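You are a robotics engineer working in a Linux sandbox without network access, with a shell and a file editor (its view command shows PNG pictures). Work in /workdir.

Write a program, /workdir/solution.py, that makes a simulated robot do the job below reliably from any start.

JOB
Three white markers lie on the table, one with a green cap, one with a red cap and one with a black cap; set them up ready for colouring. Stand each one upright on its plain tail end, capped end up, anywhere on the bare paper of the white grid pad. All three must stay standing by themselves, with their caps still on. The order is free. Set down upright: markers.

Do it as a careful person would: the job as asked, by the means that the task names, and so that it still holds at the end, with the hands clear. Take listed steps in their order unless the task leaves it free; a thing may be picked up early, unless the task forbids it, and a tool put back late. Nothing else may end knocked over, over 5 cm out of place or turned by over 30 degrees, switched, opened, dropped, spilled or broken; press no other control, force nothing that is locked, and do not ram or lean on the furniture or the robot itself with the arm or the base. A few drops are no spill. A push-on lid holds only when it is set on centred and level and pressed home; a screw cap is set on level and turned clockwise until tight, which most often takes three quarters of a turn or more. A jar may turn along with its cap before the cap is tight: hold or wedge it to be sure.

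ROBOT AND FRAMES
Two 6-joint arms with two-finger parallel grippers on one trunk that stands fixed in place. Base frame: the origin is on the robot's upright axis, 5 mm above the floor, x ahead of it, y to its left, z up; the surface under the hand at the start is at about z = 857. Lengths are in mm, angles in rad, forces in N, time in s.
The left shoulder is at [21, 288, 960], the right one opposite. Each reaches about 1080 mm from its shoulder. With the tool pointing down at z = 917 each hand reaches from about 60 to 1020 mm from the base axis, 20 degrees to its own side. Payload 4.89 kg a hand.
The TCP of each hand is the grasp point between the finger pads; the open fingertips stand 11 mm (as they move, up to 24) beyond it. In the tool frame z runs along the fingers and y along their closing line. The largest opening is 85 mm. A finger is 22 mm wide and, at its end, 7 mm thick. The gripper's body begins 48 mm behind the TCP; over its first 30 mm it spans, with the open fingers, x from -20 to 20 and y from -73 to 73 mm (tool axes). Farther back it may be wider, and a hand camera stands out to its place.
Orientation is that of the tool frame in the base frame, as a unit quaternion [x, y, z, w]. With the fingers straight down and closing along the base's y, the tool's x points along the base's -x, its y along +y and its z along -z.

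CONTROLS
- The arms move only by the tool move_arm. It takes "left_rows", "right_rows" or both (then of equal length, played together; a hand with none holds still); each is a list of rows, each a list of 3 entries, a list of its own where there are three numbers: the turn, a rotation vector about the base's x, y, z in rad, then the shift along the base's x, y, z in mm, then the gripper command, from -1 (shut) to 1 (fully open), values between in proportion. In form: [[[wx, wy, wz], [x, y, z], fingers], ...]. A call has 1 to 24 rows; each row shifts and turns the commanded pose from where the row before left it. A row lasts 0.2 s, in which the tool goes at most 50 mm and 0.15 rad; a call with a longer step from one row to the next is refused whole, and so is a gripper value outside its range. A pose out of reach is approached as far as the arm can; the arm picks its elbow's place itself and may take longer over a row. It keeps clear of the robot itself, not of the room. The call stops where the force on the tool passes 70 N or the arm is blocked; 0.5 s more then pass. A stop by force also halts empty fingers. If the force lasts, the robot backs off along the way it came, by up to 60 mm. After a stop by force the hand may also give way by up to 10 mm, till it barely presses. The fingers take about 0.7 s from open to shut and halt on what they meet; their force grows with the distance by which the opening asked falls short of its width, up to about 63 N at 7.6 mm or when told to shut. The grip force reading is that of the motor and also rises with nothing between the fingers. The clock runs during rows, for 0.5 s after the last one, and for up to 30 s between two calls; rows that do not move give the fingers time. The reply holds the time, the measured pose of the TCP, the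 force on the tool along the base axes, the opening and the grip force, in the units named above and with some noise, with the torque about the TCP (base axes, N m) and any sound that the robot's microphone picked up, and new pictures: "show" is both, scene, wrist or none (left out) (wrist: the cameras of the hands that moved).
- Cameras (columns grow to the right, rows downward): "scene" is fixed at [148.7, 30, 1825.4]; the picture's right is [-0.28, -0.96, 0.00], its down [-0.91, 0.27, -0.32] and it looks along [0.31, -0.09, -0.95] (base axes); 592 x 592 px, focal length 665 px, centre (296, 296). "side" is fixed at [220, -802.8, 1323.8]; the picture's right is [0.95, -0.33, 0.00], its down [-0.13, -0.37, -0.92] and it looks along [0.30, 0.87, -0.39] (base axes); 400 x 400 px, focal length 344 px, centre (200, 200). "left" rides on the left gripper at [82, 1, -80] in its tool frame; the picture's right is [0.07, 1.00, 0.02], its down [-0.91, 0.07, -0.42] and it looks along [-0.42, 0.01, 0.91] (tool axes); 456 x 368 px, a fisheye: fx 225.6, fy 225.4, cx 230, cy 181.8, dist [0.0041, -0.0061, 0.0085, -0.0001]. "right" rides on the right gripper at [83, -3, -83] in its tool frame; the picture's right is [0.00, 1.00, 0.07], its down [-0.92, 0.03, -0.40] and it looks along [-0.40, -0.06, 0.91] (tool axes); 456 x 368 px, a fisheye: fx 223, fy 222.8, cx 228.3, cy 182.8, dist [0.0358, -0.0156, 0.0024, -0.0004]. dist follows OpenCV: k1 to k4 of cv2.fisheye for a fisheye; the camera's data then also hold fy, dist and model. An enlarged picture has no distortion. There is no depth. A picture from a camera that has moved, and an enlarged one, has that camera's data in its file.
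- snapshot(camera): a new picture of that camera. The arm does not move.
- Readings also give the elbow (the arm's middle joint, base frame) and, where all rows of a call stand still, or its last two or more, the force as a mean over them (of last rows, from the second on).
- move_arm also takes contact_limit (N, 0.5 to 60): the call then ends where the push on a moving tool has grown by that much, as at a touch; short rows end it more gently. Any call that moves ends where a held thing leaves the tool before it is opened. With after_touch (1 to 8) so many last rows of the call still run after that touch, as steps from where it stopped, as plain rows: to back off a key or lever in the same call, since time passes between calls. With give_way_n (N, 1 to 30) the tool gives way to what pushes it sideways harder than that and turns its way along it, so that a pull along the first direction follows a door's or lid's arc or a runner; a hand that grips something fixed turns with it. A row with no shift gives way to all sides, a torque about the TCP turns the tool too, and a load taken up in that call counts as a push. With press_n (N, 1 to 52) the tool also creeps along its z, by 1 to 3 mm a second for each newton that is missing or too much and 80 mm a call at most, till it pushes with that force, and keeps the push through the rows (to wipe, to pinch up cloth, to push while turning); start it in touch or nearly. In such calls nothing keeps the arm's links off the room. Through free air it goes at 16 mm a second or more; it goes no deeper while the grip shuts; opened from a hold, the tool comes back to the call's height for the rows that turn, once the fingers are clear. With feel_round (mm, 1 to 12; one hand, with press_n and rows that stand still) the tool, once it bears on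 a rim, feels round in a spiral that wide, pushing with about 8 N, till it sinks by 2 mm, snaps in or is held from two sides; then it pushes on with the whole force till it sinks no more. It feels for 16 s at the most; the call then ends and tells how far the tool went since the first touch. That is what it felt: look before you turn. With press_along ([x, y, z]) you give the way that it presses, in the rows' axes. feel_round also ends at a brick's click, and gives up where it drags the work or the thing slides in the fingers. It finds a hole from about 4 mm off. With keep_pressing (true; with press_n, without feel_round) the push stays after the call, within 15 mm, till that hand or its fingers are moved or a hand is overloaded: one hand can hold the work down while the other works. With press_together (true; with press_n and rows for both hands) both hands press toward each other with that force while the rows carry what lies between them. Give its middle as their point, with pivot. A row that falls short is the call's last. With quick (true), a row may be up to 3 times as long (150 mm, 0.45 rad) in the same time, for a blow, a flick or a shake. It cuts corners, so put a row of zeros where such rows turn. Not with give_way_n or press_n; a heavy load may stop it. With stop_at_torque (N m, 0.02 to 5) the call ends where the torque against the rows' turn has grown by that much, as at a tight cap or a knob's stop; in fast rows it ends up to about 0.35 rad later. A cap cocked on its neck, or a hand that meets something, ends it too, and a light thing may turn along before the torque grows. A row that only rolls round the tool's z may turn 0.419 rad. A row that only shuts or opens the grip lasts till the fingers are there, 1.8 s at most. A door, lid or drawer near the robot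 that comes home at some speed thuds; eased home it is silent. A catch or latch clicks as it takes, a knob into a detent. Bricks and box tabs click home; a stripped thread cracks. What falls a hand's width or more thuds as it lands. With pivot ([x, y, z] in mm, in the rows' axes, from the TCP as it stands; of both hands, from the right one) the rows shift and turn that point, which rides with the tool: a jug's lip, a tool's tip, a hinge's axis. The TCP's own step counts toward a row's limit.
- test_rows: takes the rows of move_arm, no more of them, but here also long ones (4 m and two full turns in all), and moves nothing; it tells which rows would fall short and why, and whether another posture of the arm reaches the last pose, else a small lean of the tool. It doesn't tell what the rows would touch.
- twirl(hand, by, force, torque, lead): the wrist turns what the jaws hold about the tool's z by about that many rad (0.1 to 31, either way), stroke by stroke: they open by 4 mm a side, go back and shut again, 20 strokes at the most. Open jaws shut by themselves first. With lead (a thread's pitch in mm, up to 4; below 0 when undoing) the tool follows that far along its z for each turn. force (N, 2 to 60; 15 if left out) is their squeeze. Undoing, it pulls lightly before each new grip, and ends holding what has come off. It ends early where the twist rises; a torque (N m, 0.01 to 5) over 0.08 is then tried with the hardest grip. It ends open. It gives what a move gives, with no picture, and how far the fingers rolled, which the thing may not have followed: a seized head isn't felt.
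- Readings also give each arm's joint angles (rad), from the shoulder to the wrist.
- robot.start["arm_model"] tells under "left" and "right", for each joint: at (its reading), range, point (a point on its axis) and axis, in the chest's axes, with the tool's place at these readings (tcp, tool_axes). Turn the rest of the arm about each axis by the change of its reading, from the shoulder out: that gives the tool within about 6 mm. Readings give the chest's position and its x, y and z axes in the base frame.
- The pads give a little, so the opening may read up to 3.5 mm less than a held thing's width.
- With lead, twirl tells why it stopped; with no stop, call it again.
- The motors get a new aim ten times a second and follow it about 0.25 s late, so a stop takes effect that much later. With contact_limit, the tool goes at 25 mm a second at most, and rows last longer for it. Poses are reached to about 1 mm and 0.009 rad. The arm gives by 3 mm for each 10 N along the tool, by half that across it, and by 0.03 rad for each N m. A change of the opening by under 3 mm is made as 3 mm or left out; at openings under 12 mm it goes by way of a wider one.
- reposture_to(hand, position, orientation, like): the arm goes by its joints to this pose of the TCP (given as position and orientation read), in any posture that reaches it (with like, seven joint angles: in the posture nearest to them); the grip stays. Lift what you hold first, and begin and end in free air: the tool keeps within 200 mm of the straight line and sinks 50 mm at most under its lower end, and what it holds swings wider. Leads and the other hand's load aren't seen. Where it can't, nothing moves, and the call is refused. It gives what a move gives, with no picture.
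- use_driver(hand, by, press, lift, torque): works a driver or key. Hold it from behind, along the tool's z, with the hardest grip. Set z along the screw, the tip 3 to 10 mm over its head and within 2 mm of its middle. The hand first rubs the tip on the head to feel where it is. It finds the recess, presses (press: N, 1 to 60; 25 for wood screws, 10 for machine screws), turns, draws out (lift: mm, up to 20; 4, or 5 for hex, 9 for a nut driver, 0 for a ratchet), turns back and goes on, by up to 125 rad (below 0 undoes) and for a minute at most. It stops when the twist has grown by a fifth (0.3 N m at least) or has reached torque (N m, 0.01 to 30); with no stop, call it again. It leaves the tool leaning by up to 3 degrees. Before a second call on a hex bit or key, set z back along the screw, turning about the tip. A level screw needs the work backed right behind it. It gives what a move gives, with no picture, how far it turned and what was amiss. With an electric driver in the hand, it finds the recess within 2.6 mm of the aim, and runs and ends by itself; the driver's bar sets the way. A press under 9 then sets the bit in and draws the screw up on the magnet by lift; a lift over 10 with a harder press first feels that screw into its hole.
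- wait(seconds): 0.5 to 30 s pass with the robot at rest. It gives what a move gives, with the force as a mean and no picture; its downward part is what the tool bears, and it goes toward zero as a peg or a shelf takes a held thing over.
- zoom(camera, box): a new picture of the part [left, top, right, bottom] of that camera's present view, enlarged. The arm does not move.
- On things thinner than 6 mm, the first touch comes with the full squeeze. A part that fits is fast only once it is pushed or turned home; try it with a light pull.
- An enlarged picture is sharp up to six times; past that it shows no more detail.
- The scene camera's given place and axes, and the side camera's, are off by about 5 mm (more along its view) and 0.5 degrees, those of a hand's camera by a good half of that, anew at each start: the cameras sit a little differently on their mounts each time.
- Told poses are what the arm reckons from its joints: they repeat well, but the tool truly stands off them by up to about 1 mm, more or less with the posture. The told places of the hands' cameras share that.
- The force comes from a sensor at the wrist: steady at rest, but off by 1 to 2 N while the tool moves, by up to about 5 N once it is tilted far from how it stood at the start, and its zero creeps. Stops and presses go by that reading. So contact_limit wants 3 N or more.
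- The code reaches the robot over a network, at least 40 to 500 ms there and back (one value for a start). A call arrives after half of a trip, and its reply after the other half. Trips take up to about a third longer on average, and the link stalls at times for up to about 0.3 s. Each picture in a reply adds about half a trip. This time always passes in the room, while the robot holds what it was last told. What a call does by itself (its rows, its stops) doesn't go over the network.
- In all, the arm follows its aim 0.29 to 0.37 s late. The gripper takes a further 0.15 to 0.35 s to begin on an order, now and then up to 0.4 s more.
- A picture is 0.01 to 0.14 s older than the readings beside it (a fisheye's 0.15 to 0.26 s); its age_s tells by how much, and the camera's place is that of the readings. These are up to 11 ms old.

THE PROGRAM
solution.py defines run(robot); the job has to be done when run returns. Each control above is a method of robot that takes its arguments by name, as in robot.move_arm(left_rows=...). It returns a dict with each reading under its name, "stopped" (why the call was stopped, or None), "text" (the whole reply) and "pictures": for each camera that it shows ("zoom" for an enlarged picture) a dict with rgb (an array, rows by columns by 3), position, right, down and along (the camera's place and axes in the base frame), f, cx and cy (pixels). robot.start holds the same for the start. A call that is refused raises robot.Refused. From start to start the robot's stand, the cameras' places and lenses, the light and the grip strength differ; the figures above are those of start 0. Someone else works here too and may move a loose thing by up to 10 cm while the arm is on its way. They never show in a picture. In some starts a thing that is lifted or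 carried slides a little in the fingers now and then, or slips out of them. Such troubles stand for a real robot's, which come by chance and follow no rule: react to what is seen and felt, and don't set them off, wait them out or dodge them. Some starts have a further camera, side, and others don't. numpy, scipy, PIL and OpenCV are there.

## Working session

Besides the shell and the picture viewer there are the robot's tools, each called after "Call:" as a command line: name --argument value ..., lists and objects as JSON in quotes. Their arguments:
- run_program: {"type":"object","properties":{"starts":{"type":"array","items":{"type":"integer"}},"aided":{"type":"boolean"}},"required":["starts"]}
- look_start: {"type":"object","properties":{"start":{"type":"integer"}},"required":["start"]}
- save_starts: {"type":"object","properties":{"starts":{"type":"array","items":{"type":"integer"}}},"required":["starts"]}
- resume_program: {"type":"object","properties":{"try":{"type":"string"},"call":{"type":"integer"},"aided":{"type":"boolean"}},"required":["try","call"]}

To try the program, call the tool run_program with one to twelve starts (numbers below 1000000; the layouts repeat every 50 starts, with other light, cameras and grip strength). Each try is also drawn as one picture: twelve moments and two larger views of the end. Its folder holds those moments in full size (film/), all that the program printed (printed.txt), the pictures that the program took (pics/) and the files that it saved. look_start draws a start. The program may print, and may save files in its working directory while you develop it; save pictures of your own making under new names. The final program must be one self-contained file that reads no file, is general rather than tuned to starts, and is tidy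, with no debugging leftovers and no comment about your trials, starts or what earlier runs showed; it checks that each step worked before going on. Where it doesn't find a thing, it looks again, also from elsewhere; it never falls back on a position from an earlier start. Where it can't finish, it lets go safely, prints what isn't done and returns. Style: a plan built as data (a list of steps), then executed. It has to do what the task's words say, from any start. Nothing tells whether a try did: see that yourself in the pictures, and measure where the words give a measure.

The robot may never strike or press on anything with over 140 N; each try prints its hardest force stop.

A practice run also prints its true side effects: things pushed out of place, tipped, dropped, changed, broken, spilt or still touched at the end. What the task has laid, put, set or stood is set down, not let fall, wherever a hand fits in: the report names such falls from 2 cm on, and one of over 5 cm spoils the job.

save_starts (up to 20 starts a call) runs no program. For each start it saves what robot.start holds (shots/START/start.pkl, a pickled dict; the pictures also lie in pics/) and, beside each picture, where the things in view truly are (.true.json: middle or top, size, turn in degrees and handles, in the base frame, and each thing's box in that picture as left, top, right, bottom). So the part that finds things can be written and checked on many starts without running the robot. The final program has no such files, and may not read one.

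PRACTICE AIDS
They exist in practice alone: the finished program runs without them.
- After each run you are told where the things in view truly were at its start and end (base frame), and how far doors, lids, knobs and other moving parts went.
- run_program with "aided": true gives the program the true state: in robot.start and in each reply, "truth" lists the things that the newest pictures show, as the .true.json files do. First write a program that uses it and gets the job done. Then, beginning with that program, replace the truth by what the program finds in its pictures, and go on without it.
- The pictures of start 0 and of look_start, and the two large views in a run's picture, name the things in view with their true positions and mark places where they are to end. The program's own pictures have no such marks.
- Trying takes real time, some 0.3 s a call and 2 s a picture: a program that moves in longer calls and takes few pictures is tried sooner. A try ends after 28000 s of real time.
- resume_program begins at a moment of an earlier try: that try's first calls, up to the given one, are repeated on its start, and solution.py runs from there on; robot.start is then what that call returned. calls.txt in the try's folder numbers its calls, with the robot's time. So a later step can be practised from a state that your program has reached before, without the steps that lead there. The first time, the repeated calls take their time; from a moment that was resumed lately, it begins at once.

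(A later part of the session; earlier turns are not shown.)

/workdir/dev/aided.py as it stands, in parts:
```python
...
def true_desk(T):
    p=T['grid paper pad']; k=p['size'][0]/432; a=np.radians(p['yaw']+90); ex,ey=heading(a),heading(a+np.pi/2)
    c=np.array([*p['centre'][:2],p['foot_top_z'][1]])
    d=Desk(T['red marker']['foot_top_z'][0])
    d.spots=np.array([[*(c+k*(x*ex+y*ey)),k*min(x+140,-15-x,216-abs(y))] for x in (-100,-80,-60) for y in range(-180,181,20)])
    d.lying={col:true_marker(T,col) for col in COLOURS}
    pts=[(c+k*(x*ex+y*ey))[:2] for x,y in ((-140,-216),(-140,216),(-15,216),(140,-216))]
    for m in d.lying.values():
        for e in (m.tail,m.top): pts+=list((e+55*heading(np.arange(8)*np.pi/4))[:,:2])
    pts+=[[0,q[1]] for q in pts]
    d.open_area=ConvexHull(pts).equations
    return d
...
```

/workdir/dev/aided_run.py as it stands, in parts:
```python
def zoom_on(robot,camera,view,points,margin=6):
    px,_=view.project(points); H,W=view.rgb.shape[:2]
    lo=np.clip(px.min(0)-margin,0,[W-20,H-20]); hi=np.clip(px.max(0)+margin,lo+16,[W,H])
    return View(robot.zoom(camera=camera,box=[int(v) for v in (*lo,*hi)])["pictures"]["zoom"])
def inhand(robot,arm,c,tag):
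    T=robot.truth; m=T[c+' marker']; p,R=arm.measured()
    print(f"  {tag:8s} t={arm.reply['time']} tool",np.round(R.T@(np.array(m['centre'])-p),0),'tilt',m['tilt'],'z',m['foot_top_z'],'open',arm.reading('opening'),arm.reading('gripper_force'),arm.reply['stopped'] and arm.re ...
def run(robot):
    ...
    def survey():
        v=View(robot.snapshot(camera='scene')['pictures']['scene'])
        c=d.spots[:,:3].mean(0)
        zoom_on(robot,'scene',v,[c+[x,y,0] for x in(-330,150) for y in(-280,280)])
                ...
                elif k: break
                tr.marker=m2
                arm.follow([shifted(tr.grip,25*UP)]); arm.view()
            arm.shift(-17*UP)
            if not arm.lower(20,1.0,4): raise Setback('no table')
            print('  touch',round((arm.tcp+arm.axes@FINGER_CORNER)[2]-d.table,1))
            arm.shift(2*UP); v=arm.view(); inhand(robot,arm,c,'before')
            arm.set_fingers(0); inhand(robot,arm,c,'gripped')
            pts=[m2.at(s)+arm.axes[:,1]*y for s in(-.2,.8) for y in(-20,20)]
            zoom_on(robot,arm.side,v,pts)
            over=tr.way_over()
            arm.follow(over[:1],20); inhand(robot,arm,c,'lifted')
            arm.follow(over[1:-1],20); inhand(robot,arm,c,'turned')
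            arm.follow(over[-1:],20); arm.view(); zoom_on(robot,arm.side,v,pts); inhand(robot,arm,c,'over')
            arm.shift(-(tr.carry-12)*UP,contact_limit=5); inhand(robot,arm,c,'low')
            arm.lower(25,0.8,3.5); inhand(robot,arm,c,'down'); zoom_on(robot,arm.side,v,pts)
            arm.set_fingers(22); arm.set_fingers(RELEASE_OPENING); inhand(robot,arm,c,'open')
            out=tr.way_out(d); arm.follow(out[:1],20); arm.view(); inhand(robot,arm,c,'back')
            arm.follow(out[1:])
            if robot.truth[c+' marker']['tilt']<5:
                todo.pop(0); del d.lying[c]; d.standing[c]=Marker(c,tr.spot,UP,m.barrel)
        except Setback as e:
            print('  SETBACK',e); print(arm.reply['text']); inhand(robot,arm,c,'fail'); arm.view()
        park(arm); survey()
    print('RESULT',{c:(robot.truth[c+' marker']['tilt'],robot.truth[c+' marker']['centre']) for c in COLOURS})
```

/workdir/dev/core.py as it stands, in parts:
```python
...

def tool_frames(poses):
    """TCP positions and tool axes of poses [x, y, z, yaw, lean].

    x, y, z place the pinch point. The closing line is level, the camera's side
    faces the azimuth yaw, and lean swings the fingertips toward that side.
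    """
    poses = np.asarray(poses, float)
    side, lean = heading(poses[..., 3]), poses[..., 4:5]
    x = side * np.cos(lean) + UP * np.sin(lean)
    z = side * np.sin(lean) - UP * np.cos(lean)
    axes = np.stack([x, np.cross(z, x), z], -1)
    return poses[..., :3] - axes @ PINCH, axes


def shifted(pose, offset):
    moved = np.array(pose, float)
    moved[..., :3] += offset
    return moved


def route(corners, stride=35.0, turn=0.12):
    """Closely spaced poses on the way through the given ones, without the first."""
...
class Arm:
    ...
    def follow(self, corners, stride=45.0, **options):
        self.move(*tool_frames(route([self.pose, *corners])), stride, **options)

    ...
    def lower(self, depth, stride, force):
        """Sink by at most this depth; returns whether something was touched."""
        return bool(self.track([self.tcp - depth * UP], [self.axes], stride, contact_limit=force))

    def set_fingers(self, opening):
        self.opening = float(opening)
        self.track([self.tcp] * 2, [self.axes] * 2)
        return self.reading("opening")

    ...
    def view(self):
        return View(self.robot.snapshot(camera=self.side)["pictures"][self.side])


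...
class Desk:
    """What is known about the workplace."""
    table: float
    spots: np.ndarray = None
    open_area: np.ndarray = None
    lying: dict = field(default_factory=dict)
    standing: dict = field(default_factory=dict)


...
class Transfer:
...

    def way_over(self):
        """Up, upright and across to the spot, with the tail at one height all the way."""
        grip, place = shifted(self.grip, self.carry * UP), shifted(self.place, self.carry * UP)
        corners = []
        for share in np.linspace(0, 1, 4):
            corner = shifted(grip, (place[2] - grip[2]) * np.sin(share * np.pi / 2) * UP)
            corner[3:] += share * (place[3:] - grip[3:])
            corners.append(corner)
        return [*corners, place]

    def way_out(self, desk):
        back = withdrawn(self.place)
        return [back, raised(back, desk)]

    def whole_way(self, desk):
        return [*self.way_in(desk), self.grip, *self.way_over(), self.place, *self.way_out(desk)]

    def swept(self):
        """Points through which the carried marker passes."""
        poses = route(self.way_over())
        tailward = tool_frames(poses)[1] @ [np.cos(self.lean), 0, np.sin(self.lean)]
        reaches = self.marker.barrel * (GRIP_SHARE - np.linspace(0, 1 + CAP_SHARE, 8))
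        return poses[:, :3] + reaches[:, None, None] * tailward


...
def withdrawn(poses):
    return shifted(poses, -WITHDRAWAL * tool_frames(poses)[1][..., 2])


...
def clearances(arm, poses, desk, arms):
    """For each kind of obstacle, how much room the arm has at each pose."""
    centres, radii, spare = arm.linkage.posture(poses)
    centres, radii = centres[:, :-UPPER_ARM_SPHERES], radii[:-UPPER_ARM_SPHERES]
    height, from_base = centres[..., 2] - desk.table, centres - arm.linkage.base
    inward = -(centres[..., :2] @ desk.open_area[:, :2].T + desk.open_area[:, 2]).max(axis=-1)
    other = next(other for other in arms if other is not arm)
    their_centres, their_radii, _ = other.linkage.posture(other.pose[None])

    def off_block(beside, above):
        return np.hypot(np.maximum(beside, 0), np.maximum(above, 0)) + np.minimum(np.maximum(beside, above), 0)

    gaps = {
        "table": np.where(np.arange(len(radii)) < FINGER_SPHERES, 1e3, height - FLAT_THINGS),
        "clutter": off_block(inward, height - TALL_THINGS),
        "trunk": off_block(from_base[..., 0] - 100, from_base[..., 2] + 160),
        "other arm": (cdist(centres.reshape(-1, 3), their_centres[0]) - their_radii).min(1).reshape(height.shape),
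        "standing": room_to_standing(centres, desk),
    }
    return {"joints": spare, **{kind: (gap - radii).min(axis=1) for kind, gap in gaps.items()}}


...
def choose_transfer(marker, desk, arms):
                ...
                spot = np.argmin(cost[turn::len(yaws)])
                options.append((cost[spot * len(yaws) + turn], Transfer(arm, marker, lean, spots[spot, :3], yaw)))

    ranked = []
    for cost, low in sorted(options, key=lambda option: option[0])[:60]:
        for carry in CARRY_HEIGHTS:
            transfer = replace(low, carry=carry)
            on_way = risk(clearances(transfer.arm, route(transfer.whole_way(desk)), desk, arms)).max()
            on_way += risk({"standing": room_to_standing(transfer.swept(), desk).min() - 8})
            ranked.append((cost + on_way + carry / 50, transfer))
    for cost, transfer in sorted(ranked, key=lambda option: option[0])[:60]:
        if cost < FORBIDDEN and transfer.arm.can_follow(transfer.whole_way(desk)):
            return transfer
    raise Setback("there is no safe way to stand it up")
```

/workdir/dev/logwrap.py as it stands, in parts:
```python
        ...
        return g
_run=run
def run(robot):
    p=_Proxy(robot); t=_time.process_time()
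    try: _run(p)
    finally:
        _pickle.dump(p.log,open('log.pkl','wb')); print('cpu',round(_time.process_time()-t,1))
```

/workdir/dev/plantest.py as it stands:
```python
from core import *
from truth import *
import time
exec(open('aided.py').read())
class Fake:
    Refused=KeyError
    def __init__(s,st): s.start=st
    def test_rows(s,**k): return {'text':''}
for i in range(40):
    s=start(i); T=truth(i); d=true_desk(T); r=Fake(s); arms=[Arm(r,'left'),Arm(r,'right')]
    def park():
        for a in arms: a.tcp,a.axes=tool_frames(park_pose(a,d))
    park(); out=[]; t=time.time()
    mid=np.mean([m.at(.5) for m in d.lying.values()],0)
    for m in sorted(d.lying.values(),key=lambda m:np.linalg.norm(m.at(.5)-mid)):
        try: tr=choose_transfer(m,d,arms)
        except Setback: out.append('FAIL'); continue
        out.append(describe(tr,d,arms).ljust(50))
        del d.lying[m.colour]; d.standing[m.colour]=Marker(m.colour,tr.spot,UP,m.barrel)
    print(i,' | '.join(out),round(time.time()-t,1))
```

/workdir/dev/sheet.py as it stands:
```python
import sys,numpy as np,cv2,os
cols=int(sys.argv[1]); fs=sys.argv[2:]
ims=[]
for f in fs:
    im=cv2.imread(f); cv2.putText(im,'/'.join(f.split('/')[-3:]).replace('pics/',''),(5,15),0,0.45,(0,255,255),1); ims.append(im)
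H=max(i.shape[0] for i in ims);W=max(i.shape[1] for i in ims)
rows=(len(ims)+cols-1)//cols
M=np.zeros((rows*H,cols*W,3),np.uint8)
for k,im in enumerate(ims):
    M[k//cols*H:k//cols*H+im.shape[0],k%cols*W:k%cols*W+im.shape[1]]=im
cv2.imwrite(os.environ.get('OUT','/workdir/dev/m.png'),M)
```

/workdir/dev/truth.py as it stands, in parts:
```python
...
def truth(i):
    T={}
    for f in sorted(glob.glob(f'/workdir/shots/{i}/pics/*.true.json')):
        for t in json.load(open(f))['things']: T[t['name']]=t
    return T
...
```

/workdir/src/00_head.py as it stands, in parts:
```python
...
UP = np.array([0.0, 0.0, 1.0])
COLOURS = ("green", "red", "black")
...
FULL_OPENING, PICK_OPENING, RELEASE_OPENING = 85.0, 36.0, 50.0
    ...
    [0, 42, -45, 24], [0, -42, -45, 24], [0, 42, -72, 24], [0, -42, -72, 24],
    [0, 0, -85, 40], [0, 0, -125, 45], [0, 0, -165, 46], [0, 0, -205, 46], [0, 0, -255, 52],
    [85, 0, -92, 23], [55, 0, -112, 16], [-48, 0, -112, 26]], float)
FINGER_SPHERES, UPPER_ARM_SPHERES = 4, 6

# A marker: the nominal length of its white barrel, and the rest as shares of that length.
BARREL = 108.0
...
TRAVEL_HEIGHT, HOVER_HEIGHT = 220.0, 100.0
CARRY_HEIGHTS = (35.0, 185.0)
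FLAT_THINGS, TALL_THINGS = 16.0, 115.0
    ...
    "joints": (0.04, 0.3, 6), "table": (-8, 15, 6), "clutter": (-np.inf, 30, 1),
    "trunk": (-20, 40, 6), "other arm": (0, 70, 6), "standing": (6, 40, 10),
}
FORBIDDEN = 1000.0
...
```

View /workdir/runs/004_start31/film.png

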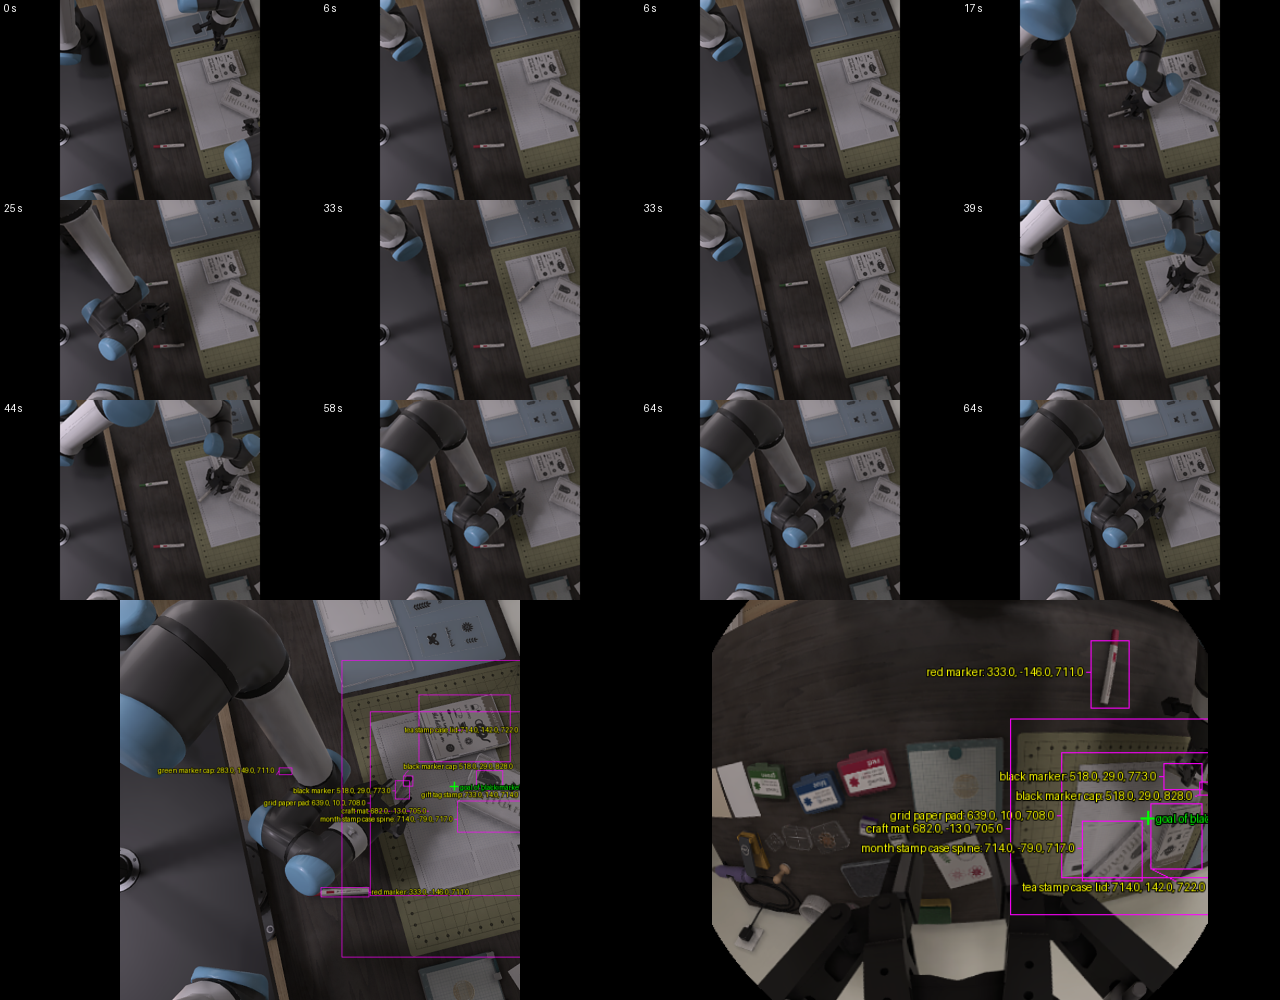

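```bash
cd /workdir/runs/004_start31/pics; ls *.png | tr '\n' ' '; python3 /workdir/dev/sheet.py 4 $(ls *.png | grep -v '^000' | sed -n '2p;5,9p;11,13p;15,17p')
```

```text
000_left.png 000_right.png 000_scene.png 000_side.png 004_scene.png 005_zoom.png 008_left.png 011_left.png 016_left.png 018_zoom.png 023_left.png 024_zoom.png 026_left.png 029_scene.png 030_zoom.png 033_left.png 036_left.png 041_left.png 043_zoom.png 048_left.png 049_zoom.png 053_zoom.png 057_left.png 
```

View /workdir/dev/m.png

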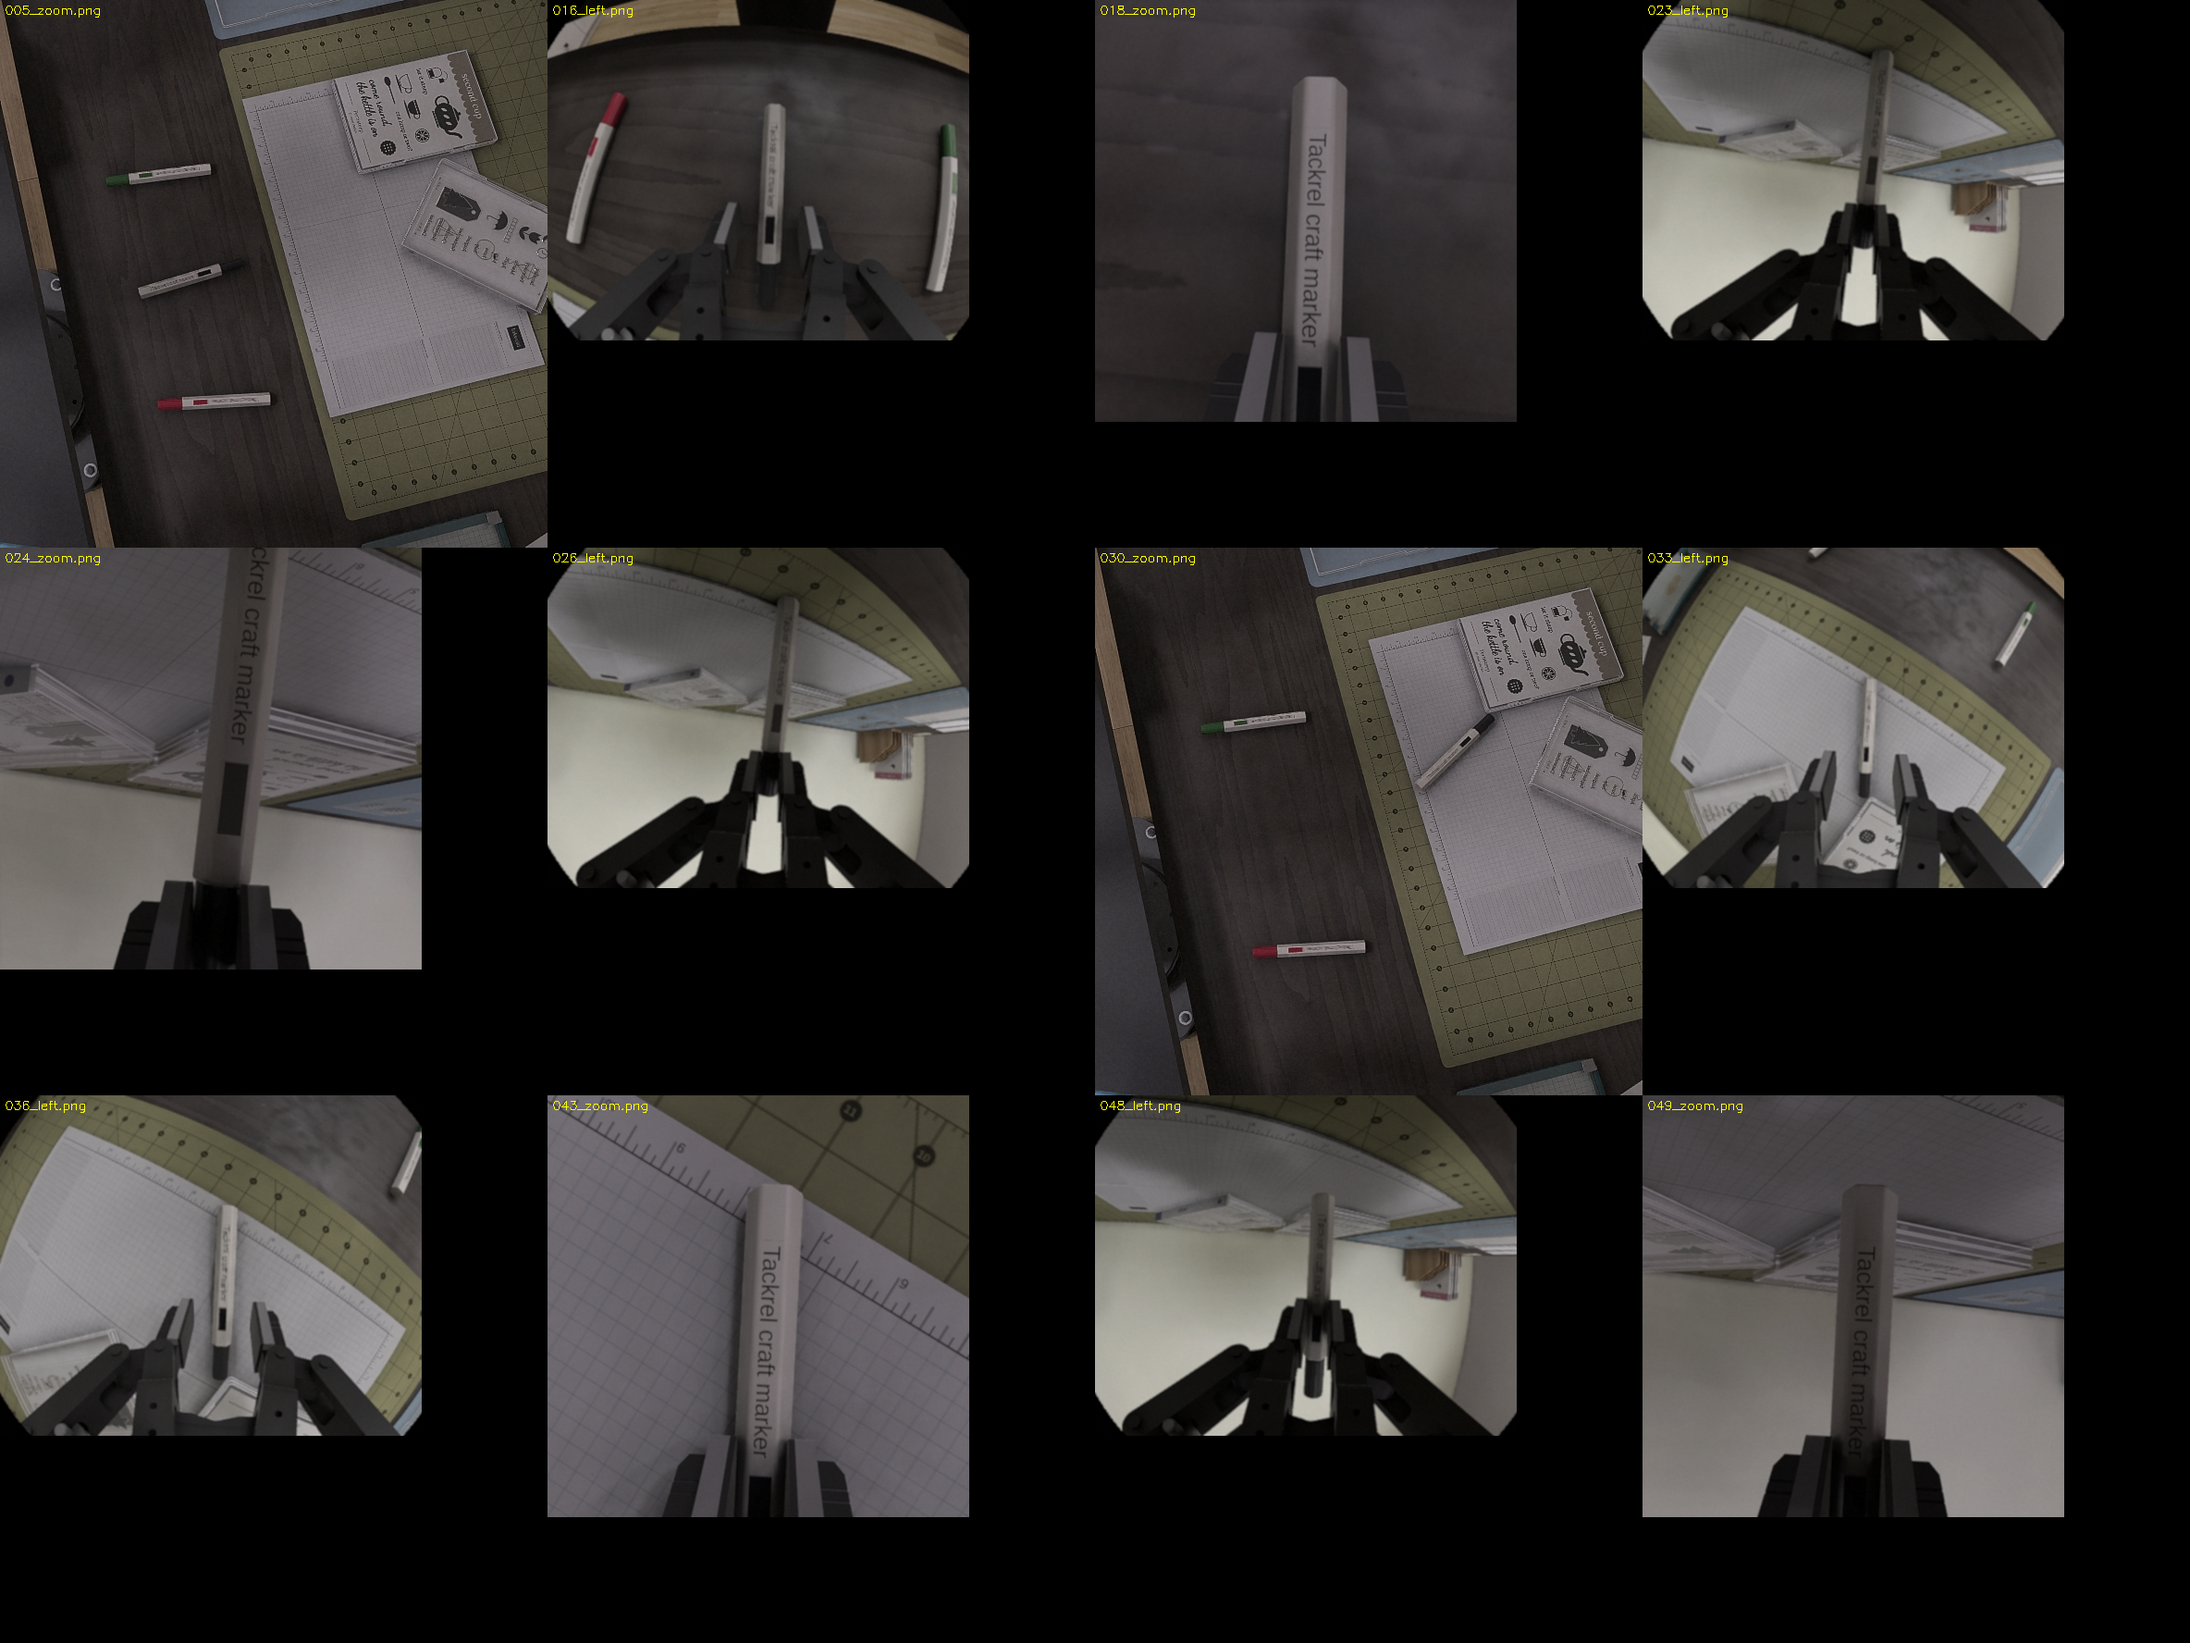

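```bash
cd /workdir && python3 - <<'E'
p='src/50_plan.py'; s=open(p).read()
a=s.index("    def way_over(self):"); b=s.index("    def way_out(")
s=s[:a]+'''    def way_over(self, desk):
        """Up, upright and across to just above the spot, with the tail kept low.

        The way climbs where it passes the pad's edge, so that a marker that has
        slid down onto the table is lifted over the edge and does not catch on it.
        """
        grip, place = shifted(self.grip, self.carry * UP), shifted(self.place, (self.carry - PAD_HEIGHT) * UP)
        line = np.linspace(grip[:2], place[:2], 30)
        ramp = np.array([*line[np.argmax(depth_inside(desk.pad, line) > -30)], *place[2:]])
        corners = list(np.linspace(grip, ramp, 4))
        for corner, angle in zip(corners, np.linspace(0, np.pi / 2, 4)):
            corner[2] = grip[2] + (ramp[2] - grip[2]) * np.sin(angle)
        crest = shifted(0.3 * ramp + 0.7 * place, CREST * UP)
        return [*corners, crest, place, shifted(self.place, LAST_GAP * UP)]

'''+s[b:]
s=s.replace("*self.way_over(), self.place","*self.way_over(desk), self.place").replace("def swept(self):","def swept(self, desk):").replace("route(self.way_over())","route(self.way_over(desk))").replace("transfer.swept()","transfer.swept(desk)")
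s=s.replace("    open_area: np.ndarray = None\n","    pad: np.ndarray = None\n    open_area: np.ndarray = None\n")
s=s.replace("    inward = -(centres[..., :2] @ desk.open_area[:, :2].T + desk.open_area[:, 2]).max(axis=-1)\n","")
s=s.replace("off_block(inward, height","off_block(depth_inside(desk.open_area, centres), height")
s=s.replace('''    return {"joints": spare, **{''','''    apart = np.linalg.norm(centres[:, JUTTING_SPHERES, None] - centres[:, None, FOREARM_SPHERES], axis=-1)
    own = (apart - radii[JUTTING_SPHERES, None] - radii[FOREARM_SPHERES]).min(axis=(1, 2))
    return {"joints": spare, "own arm": own, **{''')
open(p,'w').write(s)
p='src/10_geometry.py'; s=open(p).read()
s=s.replace("def tool_frames(",'''def depth_inside(outline, points):
    """How far points lie inside a convex outline on the table; below 0 outside it."""
    return -(points[..., :2] @ outline[:, :2].T + outline[:, 2]).max(axis=-1)


def tool_frames(''')
open(p,'w').write(s)
p='src/00_head.py'; s=open(p).read()
s=s.replace("CARRY_HEIGHTS = (35.0, 185.0)","CARRY_HEIGHTS = (22.0, 175.0)\nPAD_HEIGHT, CREST, LAST_GAP = 6.0, 20.0, 14.0")
s=s.replace("""    [0, 0, -85, 40], [0, 0, -125, 45], [0, 0, -165, 46], [0, 0, -205, 46], [0, 0, -255, 52],
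    [85, 0, -92, 23], [55, 0, -112, 16], [-48, 0, -112, 26]], float)""","""    [85, 0, -92, 23], [55, 0, -112, 16], [-48, 0, -112, 26],
    [0, 0, -85, 40], [0, 0, -125, 45], [0, 0, -165, 46], [0, 0, -205, 46], [0, 0, -255, 52]], float)""")
s=s.replace("UPPER_ARM_SPHERES = 4, 6\n","UPPER_ARM_SPHERES = 4, 6\nJUTTING_SPHERES, FOREARM_SPHERES = slice(4, 11), slice(18, 23)\n")
s=s.replace('''"standing": (6, 40, 10),''','''"standing": (6, 40, 10),\n    "own arm": (22, 50, 8),''')
open(p,'w').write(s)
p='dev/aided.py'; s=open(p).read()
s=s.replace("    for m in d.lying.values():","    d.pad=ConvexHull(pts).equations\n    for m in d.lying.values():")
open(p,'w').write(s)
p='dev/aided_run.py'; s=open(p).read()
a=s.index("            over=tr.way_over()"); b=s.index("            arm.set_fingers(22)")
s=s[:a]+'''            over=tr.way_over(d)
            arm.follow(over[:4]); inhand(robot,arm,c,'turned')
            arm.follow(over[4:],25); zoom_on(robot,arm.side,v,pts); inhand(robot,arm,c,'over')
            arm.lower(28,1.5,3.5); inhand(robot,arm,c,'down'); zoom_on(robot,arm.side,v,pts)
'''+s[b:]
s=s.replace("for s in(-.2,.8) for y","for s in(-.1,.65) for y")
s=s.replace("print(arm.reply['text']); inhand(robot,arm,c,'fail'); arm.view()","inhand(robot,arm,c,'fail'); arm.view(); arm.set_fingers(RELEASE_OPENING); arm.follow([withdrawn(arm.pose)])")
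s=s.replace("        park(arm); survey()\n","        park(arm); survey(); print('  now',{c:(robot.truth[c+' marker']['tilt'],robot.truth[c+' marker']['centre']) for c in COLOURS},robot.truth['grid paper pad']['centre'])\n")
open(p,'w').write(s)
p='dev/logwrap.py'; s=open(p).read()
s=s.replace("_run=run\n","""_run=run
import builtins as _b
_out=open('out.txt','w')
def print(*a): _b.print(*a,file=_out,flush=True)
""")
open(p,'w').write(s)
E
cat src/*.py > dev/core.py; cat src/*.py dev/aided.py dev/aided_run.py dev/logwrap.py > solution.py; cd dev; python3 plantest.py | sed 's/  */ /g' | grep -E "FAIL|HI|ow|st[0-9]|jo|cl-[2-9][0-9]"
```

```text
5 far y -32 r l30 dir -15 s -26 | far y-162 r l35 dir 0 s 124 cl3.6 | far y 86 l l30 dir 0 s-118 cl13 st24 1.5
13 far y -20 l l30 dir 0 s -13 | far y 126 r l30 dir 30 s 159 | far y-151 l l25 dir -30 s-184 jo0.14 cl1.5 1.5
16 far y 70 l l30 dir 15 s 49 jo0.21 | far y 162 l l30 dir 0 s-100 cl17 | far y-113 r l30 dir 0 s 161 cl-7.9 1.5
19 far y -70 l l30 dir 0 s -70 | far y 89 r l30 dir 30 s 101 | far y-219 r l30 dir -30 s-219 ow34 cl2 1.5
22 far y -40 l l30 dir 0 s -13 | far y-175 l l30 dir -15 s-126 jo0.19 cl-8.6 | far y 152 l l40 dir 30 s 155 cl-2.7 1.6
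```

Call:
run_program --starts '[3,4,7,8,9,10,13,14,15,16,17,23]' --aided true

```text
start 3: the program ran to its end; ended at 116 s after 76 calls; force stops 0; side effects: none; picture: runs/005_start3/film.png
truly, at the start (base frame, mm): green marker middle [367.0, -24.0, 789.0], turned 100.0 degrees; grid paper pad middle [668.0, 3.0, 786.0], turned -89.0 degrees; red marker middle [368.0, 157.0, 789.0], turned 87.0 degrees; black marker middle [395.0, -166.0, 789.0], turned 79.0 degrees; black marker cap middle [453.0, -181.0, 789.0], turned 82.0 degrees; tea stamp case spine middle [745.0, 225.0, 796.0], turned to -0.0 degrees (shut 0.0, open 90.0); tea stamp case sleeve middle [746.0, 156.0, 803.0], turned to -0.0 degrees (shut 0.0, open 5.0); tea stamp case lid middle [747.0, 150.0, 801.0], turned to -0.0 degrees (shut 0.0, open 90.0); tea stamp case middle [747.0, 154.0, 792.0], turned -89.0 degrees; month stamp case spine middle [753.0, -91.0, 796.0], turned to -0.0 degrees (shut 0.0, open 90.0); green marker cap middle [427.0, -17.0, 789.0], turned 103.0 degrees; sailboat stamp middle [741.0, -21.0, 799.0], turned 50.0 degrees; garden stamp case middle [611.0, 415.0, 788.0], turned -87.0 degrees; apple stamp middle [786.0, -59.0, 799.0], turned 50.0 degrees; red marker cap middle [428.0, 150.0, 789.0], turned 90.0 degrees; round greeting stamp middle [615.0, -449.0, 790.0], turned 91.0 degrees
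truly, at the end (base frame, mm): green marker middle [584.0, -19.0, 857.0], turned 0.0 degrees; grid paper pad middle [668.0, 3.0, 786.0], turned -89.0 degrees; red marker middle [581.0, 148.0, 857.0], turned 15.0 degrees; black marker middle [586.0, -166.0, 857.0], turned -30.0 degrees; black marker cap middle [586.0, -166.0, 917.0], turned -30.0 degrees; stamp positioner lid middle [612.0, -465.0, 794.0], turned to -0.0 degrees (shut 0.0, open 174.0); garden stamp case middle [611.0, 415.0, 788.0], turned -87.0 degrees; round greeting stamp middle [615.0, -449.0, 790.0], turned 91.0 degrees; stamp positioner middle [620.0, -465.0, 788.0], turned -89.0 degrees; red marker cap middle [581.0, 148.0, 917.0], turned 15.0 degrees; garden stamp case spine middle [607.0, 495.0, 785.0], turned to 90.0 degrees (shut 0.0, open 90.0); garden stamp case sleeve middle [602.0, 574.0, 784.0], turned to -0.0 degrees (shut 0.0, open 5.0); garden stamp case lid middle [602.0, 579.0, 787.0], turned to 90.0 degrees (shut 0.0, open 90.0); red ink pad lid middle [582.0, -629.0, 798.0], turned to -0.0 degrees (shut 0.0, open 118.0); red ink pad middle [584.0, -629.0, 789.0], turned -85.0 degrees; desk mat middle [732.0, 498.0, 783.0], turned -89.0 degrees
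truly, parts that move: tea stamp case spine turns from 0 (shut) to 90 (open) degrees: -0 at the start, -0 to -0 on the way, -0 at the end; tea stamp case sleeve turns from 0 (shut) to 5 (open) degrees: -0 at the start, -0 to -0 on the way, -0 at the end; tea stamp case lid turns from 0 (shut) to 90 (open) degrees: -0 at the start, -0 to -0 on the way, -0 at the end; month stamp case spine turns from 0 (shut) to 90 (open) degrees: -0 at the start, -0 to -0 on the way, -0 at the end; garden stamp case spine turns from 0 (shut) to 90 (open) degrees: 90 at the start, 90 to 90 on the way, 90 at the end; stamp positioner lid turns from 0 (shut) to 174 (open) degrees: -0 at the start, -0 to -0 on the way, -0 at the end; garden stamp case sleeve turns from 0 (shut) to 5 (open) degrees: -0 at the start, -0 to -0 on the way, -0 at the end; garden stamp case lid turns from 0 (shut) to 90 (open) degrees: 90 at the start, 90 to 90 on the way, 90 at the end

start 4: the program ran to its end; ended at 160 s after 80 calls; force stops 0; side effects: none; picture: runs/005_start4/film.png
truly, at the start (base frame, mm): green marker middle [357.0, 124.0, 780.0], turned -98.0 degrees; grid paper pad middle [608.0, -14.0, 778.0], turned -90.0 degrees; red marker middle [363.0, -170.0, 780.0], turned -97.0 degrees; black marker middle [357.0, -41.0, 780.0], turned 87.0 degrees; tea stamp case sleeve middle [683.0, 125.0, 794.0], turned to -0.0 degrees (shut 0.0, open 5.0); tea stamp case lid middle [683.0, 120.0, 792.0], turned to -0.0 degrees (shut 0.0, open 90.0); tea stamp case middle [683.0, 124.0, 783.0], turned -90.0 degrees; tea stamp case spine middle [683.0, 189.0, 787.0], turned to -0.0 degrees (shut 0.0, open 90.0); round greeting stamp middle [551.0, -430.0, 781.0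], turned 90.0 degrees; gift tag stamp middle [704.0, -9.0, 784.0], turned -131.0 degrees; stamp positioner lid middle [547.0, -444.0, 785.0], turned to -0.0 degrees (shut 0.0, open 174.0); stamp positioner middle [555.0, -444.0, 779.0], turned -90.0 degrees; black marker cap middle [412.0, -47.0, 780.0], turned 92.0 degrees; red marker cap middle [309.0, -160.0, 780.0], turned -92.0 degrees; month stamp case spine middle [684.0, -103.0, 787.0], turned to -0.0 degrees (shut 0.0, open 90.0); craft mat middle [695.0, -34.0, 775.0], turned -90.0 degrees
truly, at the end (base frame, mm): green marker middle [530.0, 140.0, 843.0], turned 30.0 degrees; grid paper pad middle [608.0, -14.0, 778.0], turned -90.0 degrees; red marker middle [532.0, -168.0, 843.0], turned -30.0 degrees; black marker middle [531.0, 5.0, 843.0], turned 0.0 degrees; stamp positioner lid middle [547.0, -444.0, 785.0], turned to -0.0 degrees (shut 0.0, open 174.0); round greeting stamp middle [551.0, -430.0, 781.0], turned 90.0 degrees; stamp positioner middle [555.0, -444.0, 779.0], turned -90.0 degrees; red marker cap middle [532.0, -168.0, 899.0], turned -30.0 degrees; garden stamp case spine middle [560.0, 440.0, 777.0], turned to 90.0 degrees (shut 0.0, open 90.0); garden stamp case middle [563.0, 366.0, 779.0], turned -88.0 degrees; garden stamp case lid middle [558.0, 517.0, 778.0], turned to 90.0 degrees (shut 0.0, open 90.0); garden stamp case sleeve middle [558.0, 512.0, 776.0], turned to -0.0 degrees (shut 0.0, open 5.0); green marker cap middle [531.0, 140.0, 899.0], turned 30.0 degrees; red ink pad lid middle [520.0, -595.0, 788.0], turned to -0.0 degrees (shut 0.0, open 118.0); red ink pad middle [521.0, -595.0, 780.0], turned -96.0 degrees; black ink cube lid middle [625.0, -566.0, 791.0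], turned -82.0 degrees
truly, parts that move: tea stamp case sleeve turns from 0 (shut) to 5 (open) degrees: -0 at the start, -0 to -0 on the way, -0 at the end; tea stamp case lid turns from 0 (shut) to 90 (open) degrees: -0 at the start, -0 to -0 on the way, -0 at the end; tea stamp case spine turns from 0 (shut) to 90 (open) degrees: -0 at the start, -0 to -0 on the way, -0 at the end; stamp positioner lid turns from 0 (shut) to 174 (open) degrees: -0 at the start, -0 to -0 on the way, -0 at the end; month stamp case spine turns from 0 (shut) to 90 (open) degrees: -0 at the start, -0 to -0 on the way, -0 at the end; garden stamp case spine turns from 0 (shut) to 90 (open) degrees: 90 at the start, 90 to 90 on the way, 90 at the end; garden stamp case lid turns from 0 (shut) to 90 (open) degrees: 90 at the start, 90 to 90 on the way, 90 at the end; garden stamp case sleeve turns from 0 (shut) to 5 (open) degrees: -0 at the start, -0 to -0 on the way, -0 at the end

start 7: the program ran to its end; ended at 105 s after 76 calls; force stops 0; side effects: none; picture: runs/005_start7/film.png
truly, at the start (base frame, mm): green marker middle [481.0, 150.0, 878.0], turned 103.0 degrees; grid paper pad middle [778.0, 33.0, 875.0], turned -84.0 degrees; red marker middle [516.0, -180.0, 878.0], turned 89.0 degrees; black marker middle [493.0, -37.0, 878.0], turned 77.0 degrees; red marker cap middle [577.0, -184.0, 878.0], turned 92.0 degrees; green marker cap middle [541.0, 160.0, 878.0], turned 106.0 degrees; black marker cap middle [552.0, -54.0, 878.0], turned 80.0 degrees; round greeting stamp middle [761.0, -431.0, 878.0], turned 96.0 degrees; garden stamp case middle [686.0, 447.0, 876.0], turned -82.0 degrees; stamp positioner lid middle [758.0, -447.0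, 883.0], turned to -0.0 degrees (shut 0.0, open 174.0); stamp positioner middle [767.0, -447.0, 876.0], turned -84.0 degrees; garden stamp case spine middle [675.0, 528.0, 874.0], turned to 90.0 degrees (shut 0.0, open 90.0); tea stamp case spine middle [837.0, 266.0, 885.0], turned to -0.0 degrees (shut 0.0, open 90.0); tea stamp case sleeve middle [845.0, 195.0, 893.0], turned to -0.0 degrees (shut 0.0, open 5.0); tea stamp case lid middle [845.0, 190.0, 890.0], turned to -0.0 degrees (shut 0.0, open 90.0); tea stamp case middle [845.0, 194.0, 881.0], turned -84.0 degrees
truly, at the end (base frame, mm): green marker middle [679.0, 153.0, 948.0], turned 30.0 degrees; grid paper pad middle [778.0, 33.0, 875.0], turned -84.0 degrees; red marker middle [693.0, -170.0, 948.0], turned -30.0 degrees; black marker middle [699.0, -39.0, 948.0], turned -14.0 degrees; garden stamp case middle [686.0, 447.0, 876.0], turned -82.0 degrees; red marker cap middle [693.0, -170.0, 1009.0], turned -30.0 degrees; green marker cap middle [679.0, 153.0, 1009.0], turned 30.0 degrees; garden stamp case spine middle [675.0, 528.0, 874.0], turned to 90.0 degrees (shut 0.0, open 90.0); garden stamp case sleeve middle [664.0, 608.0, 873.0], turned to -0.0 degrees (shut 0.0, open 5.0); garden stamp case lid middle [664.0, 614.0, 875.0], turned to 90.0 degrees (shut 0.0, open 90.0); stamp positioner lid middle [758.0, -447.0, 883.0], turned to -0.0 degrees (shut 0.0, open 174.0); round greeting stamp middle [761.0, -431.0, 878.0], turned 96.0 degrees; stamp positioner middle [767.0, -447.0, 876.0], turned -84.0 degrees; red ink pad lid middle [729.0, -622.0, 886.0], turned to -0.0 degrees (shut 0.0, open 118.0); red ink pad middle [729.0, -620.0, 877.0], turned -20.0 degrees
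truly, parts that move: stamp positioner lid turns from 0 (shut) to 174 (open) degrees: -0 at the start, -0 to -0 on the way, -0 at the end; garden stamp case spine turns from 0 (shut) to 90 (open) degrees: 90 at the start, 90 to 90 on the way, 90 at the end; tea stamp case spine turns from 0 (shut) to 90 (open) degrees: -0 at the start, -0 to -0 on the way, -0 at the end; tea stamp case sleeve turns from 0 (shut) to 5 (open) degrees: -0 at the start, -0 to -0 on the way, -0 at the end; tea stamp case lid turns from 0 (shut) to 90 (open) degrees: -0 at the start, -0 to -0 on the way, -0 at the end; garden stamp case sleeve turns from 0 (shut) to 5 (open) degrees: -0 at the start, -0 to -0 on the way, -0 at the end; garden stamp case lid turns from 0 (shut) to 90 (open) degrees: 90 at the start, 90 to 90 on the way, 90 at the end; month stamp case spine turns from 0 (shut) to 90 (open) degrees: -0 at the start, -0 to -0 on the way, -0 at the end

start 8: the program ran to its end; ended at 154 s after 99 calls; force stops 0; side effects: none; picture: runs/005_start8/film.png
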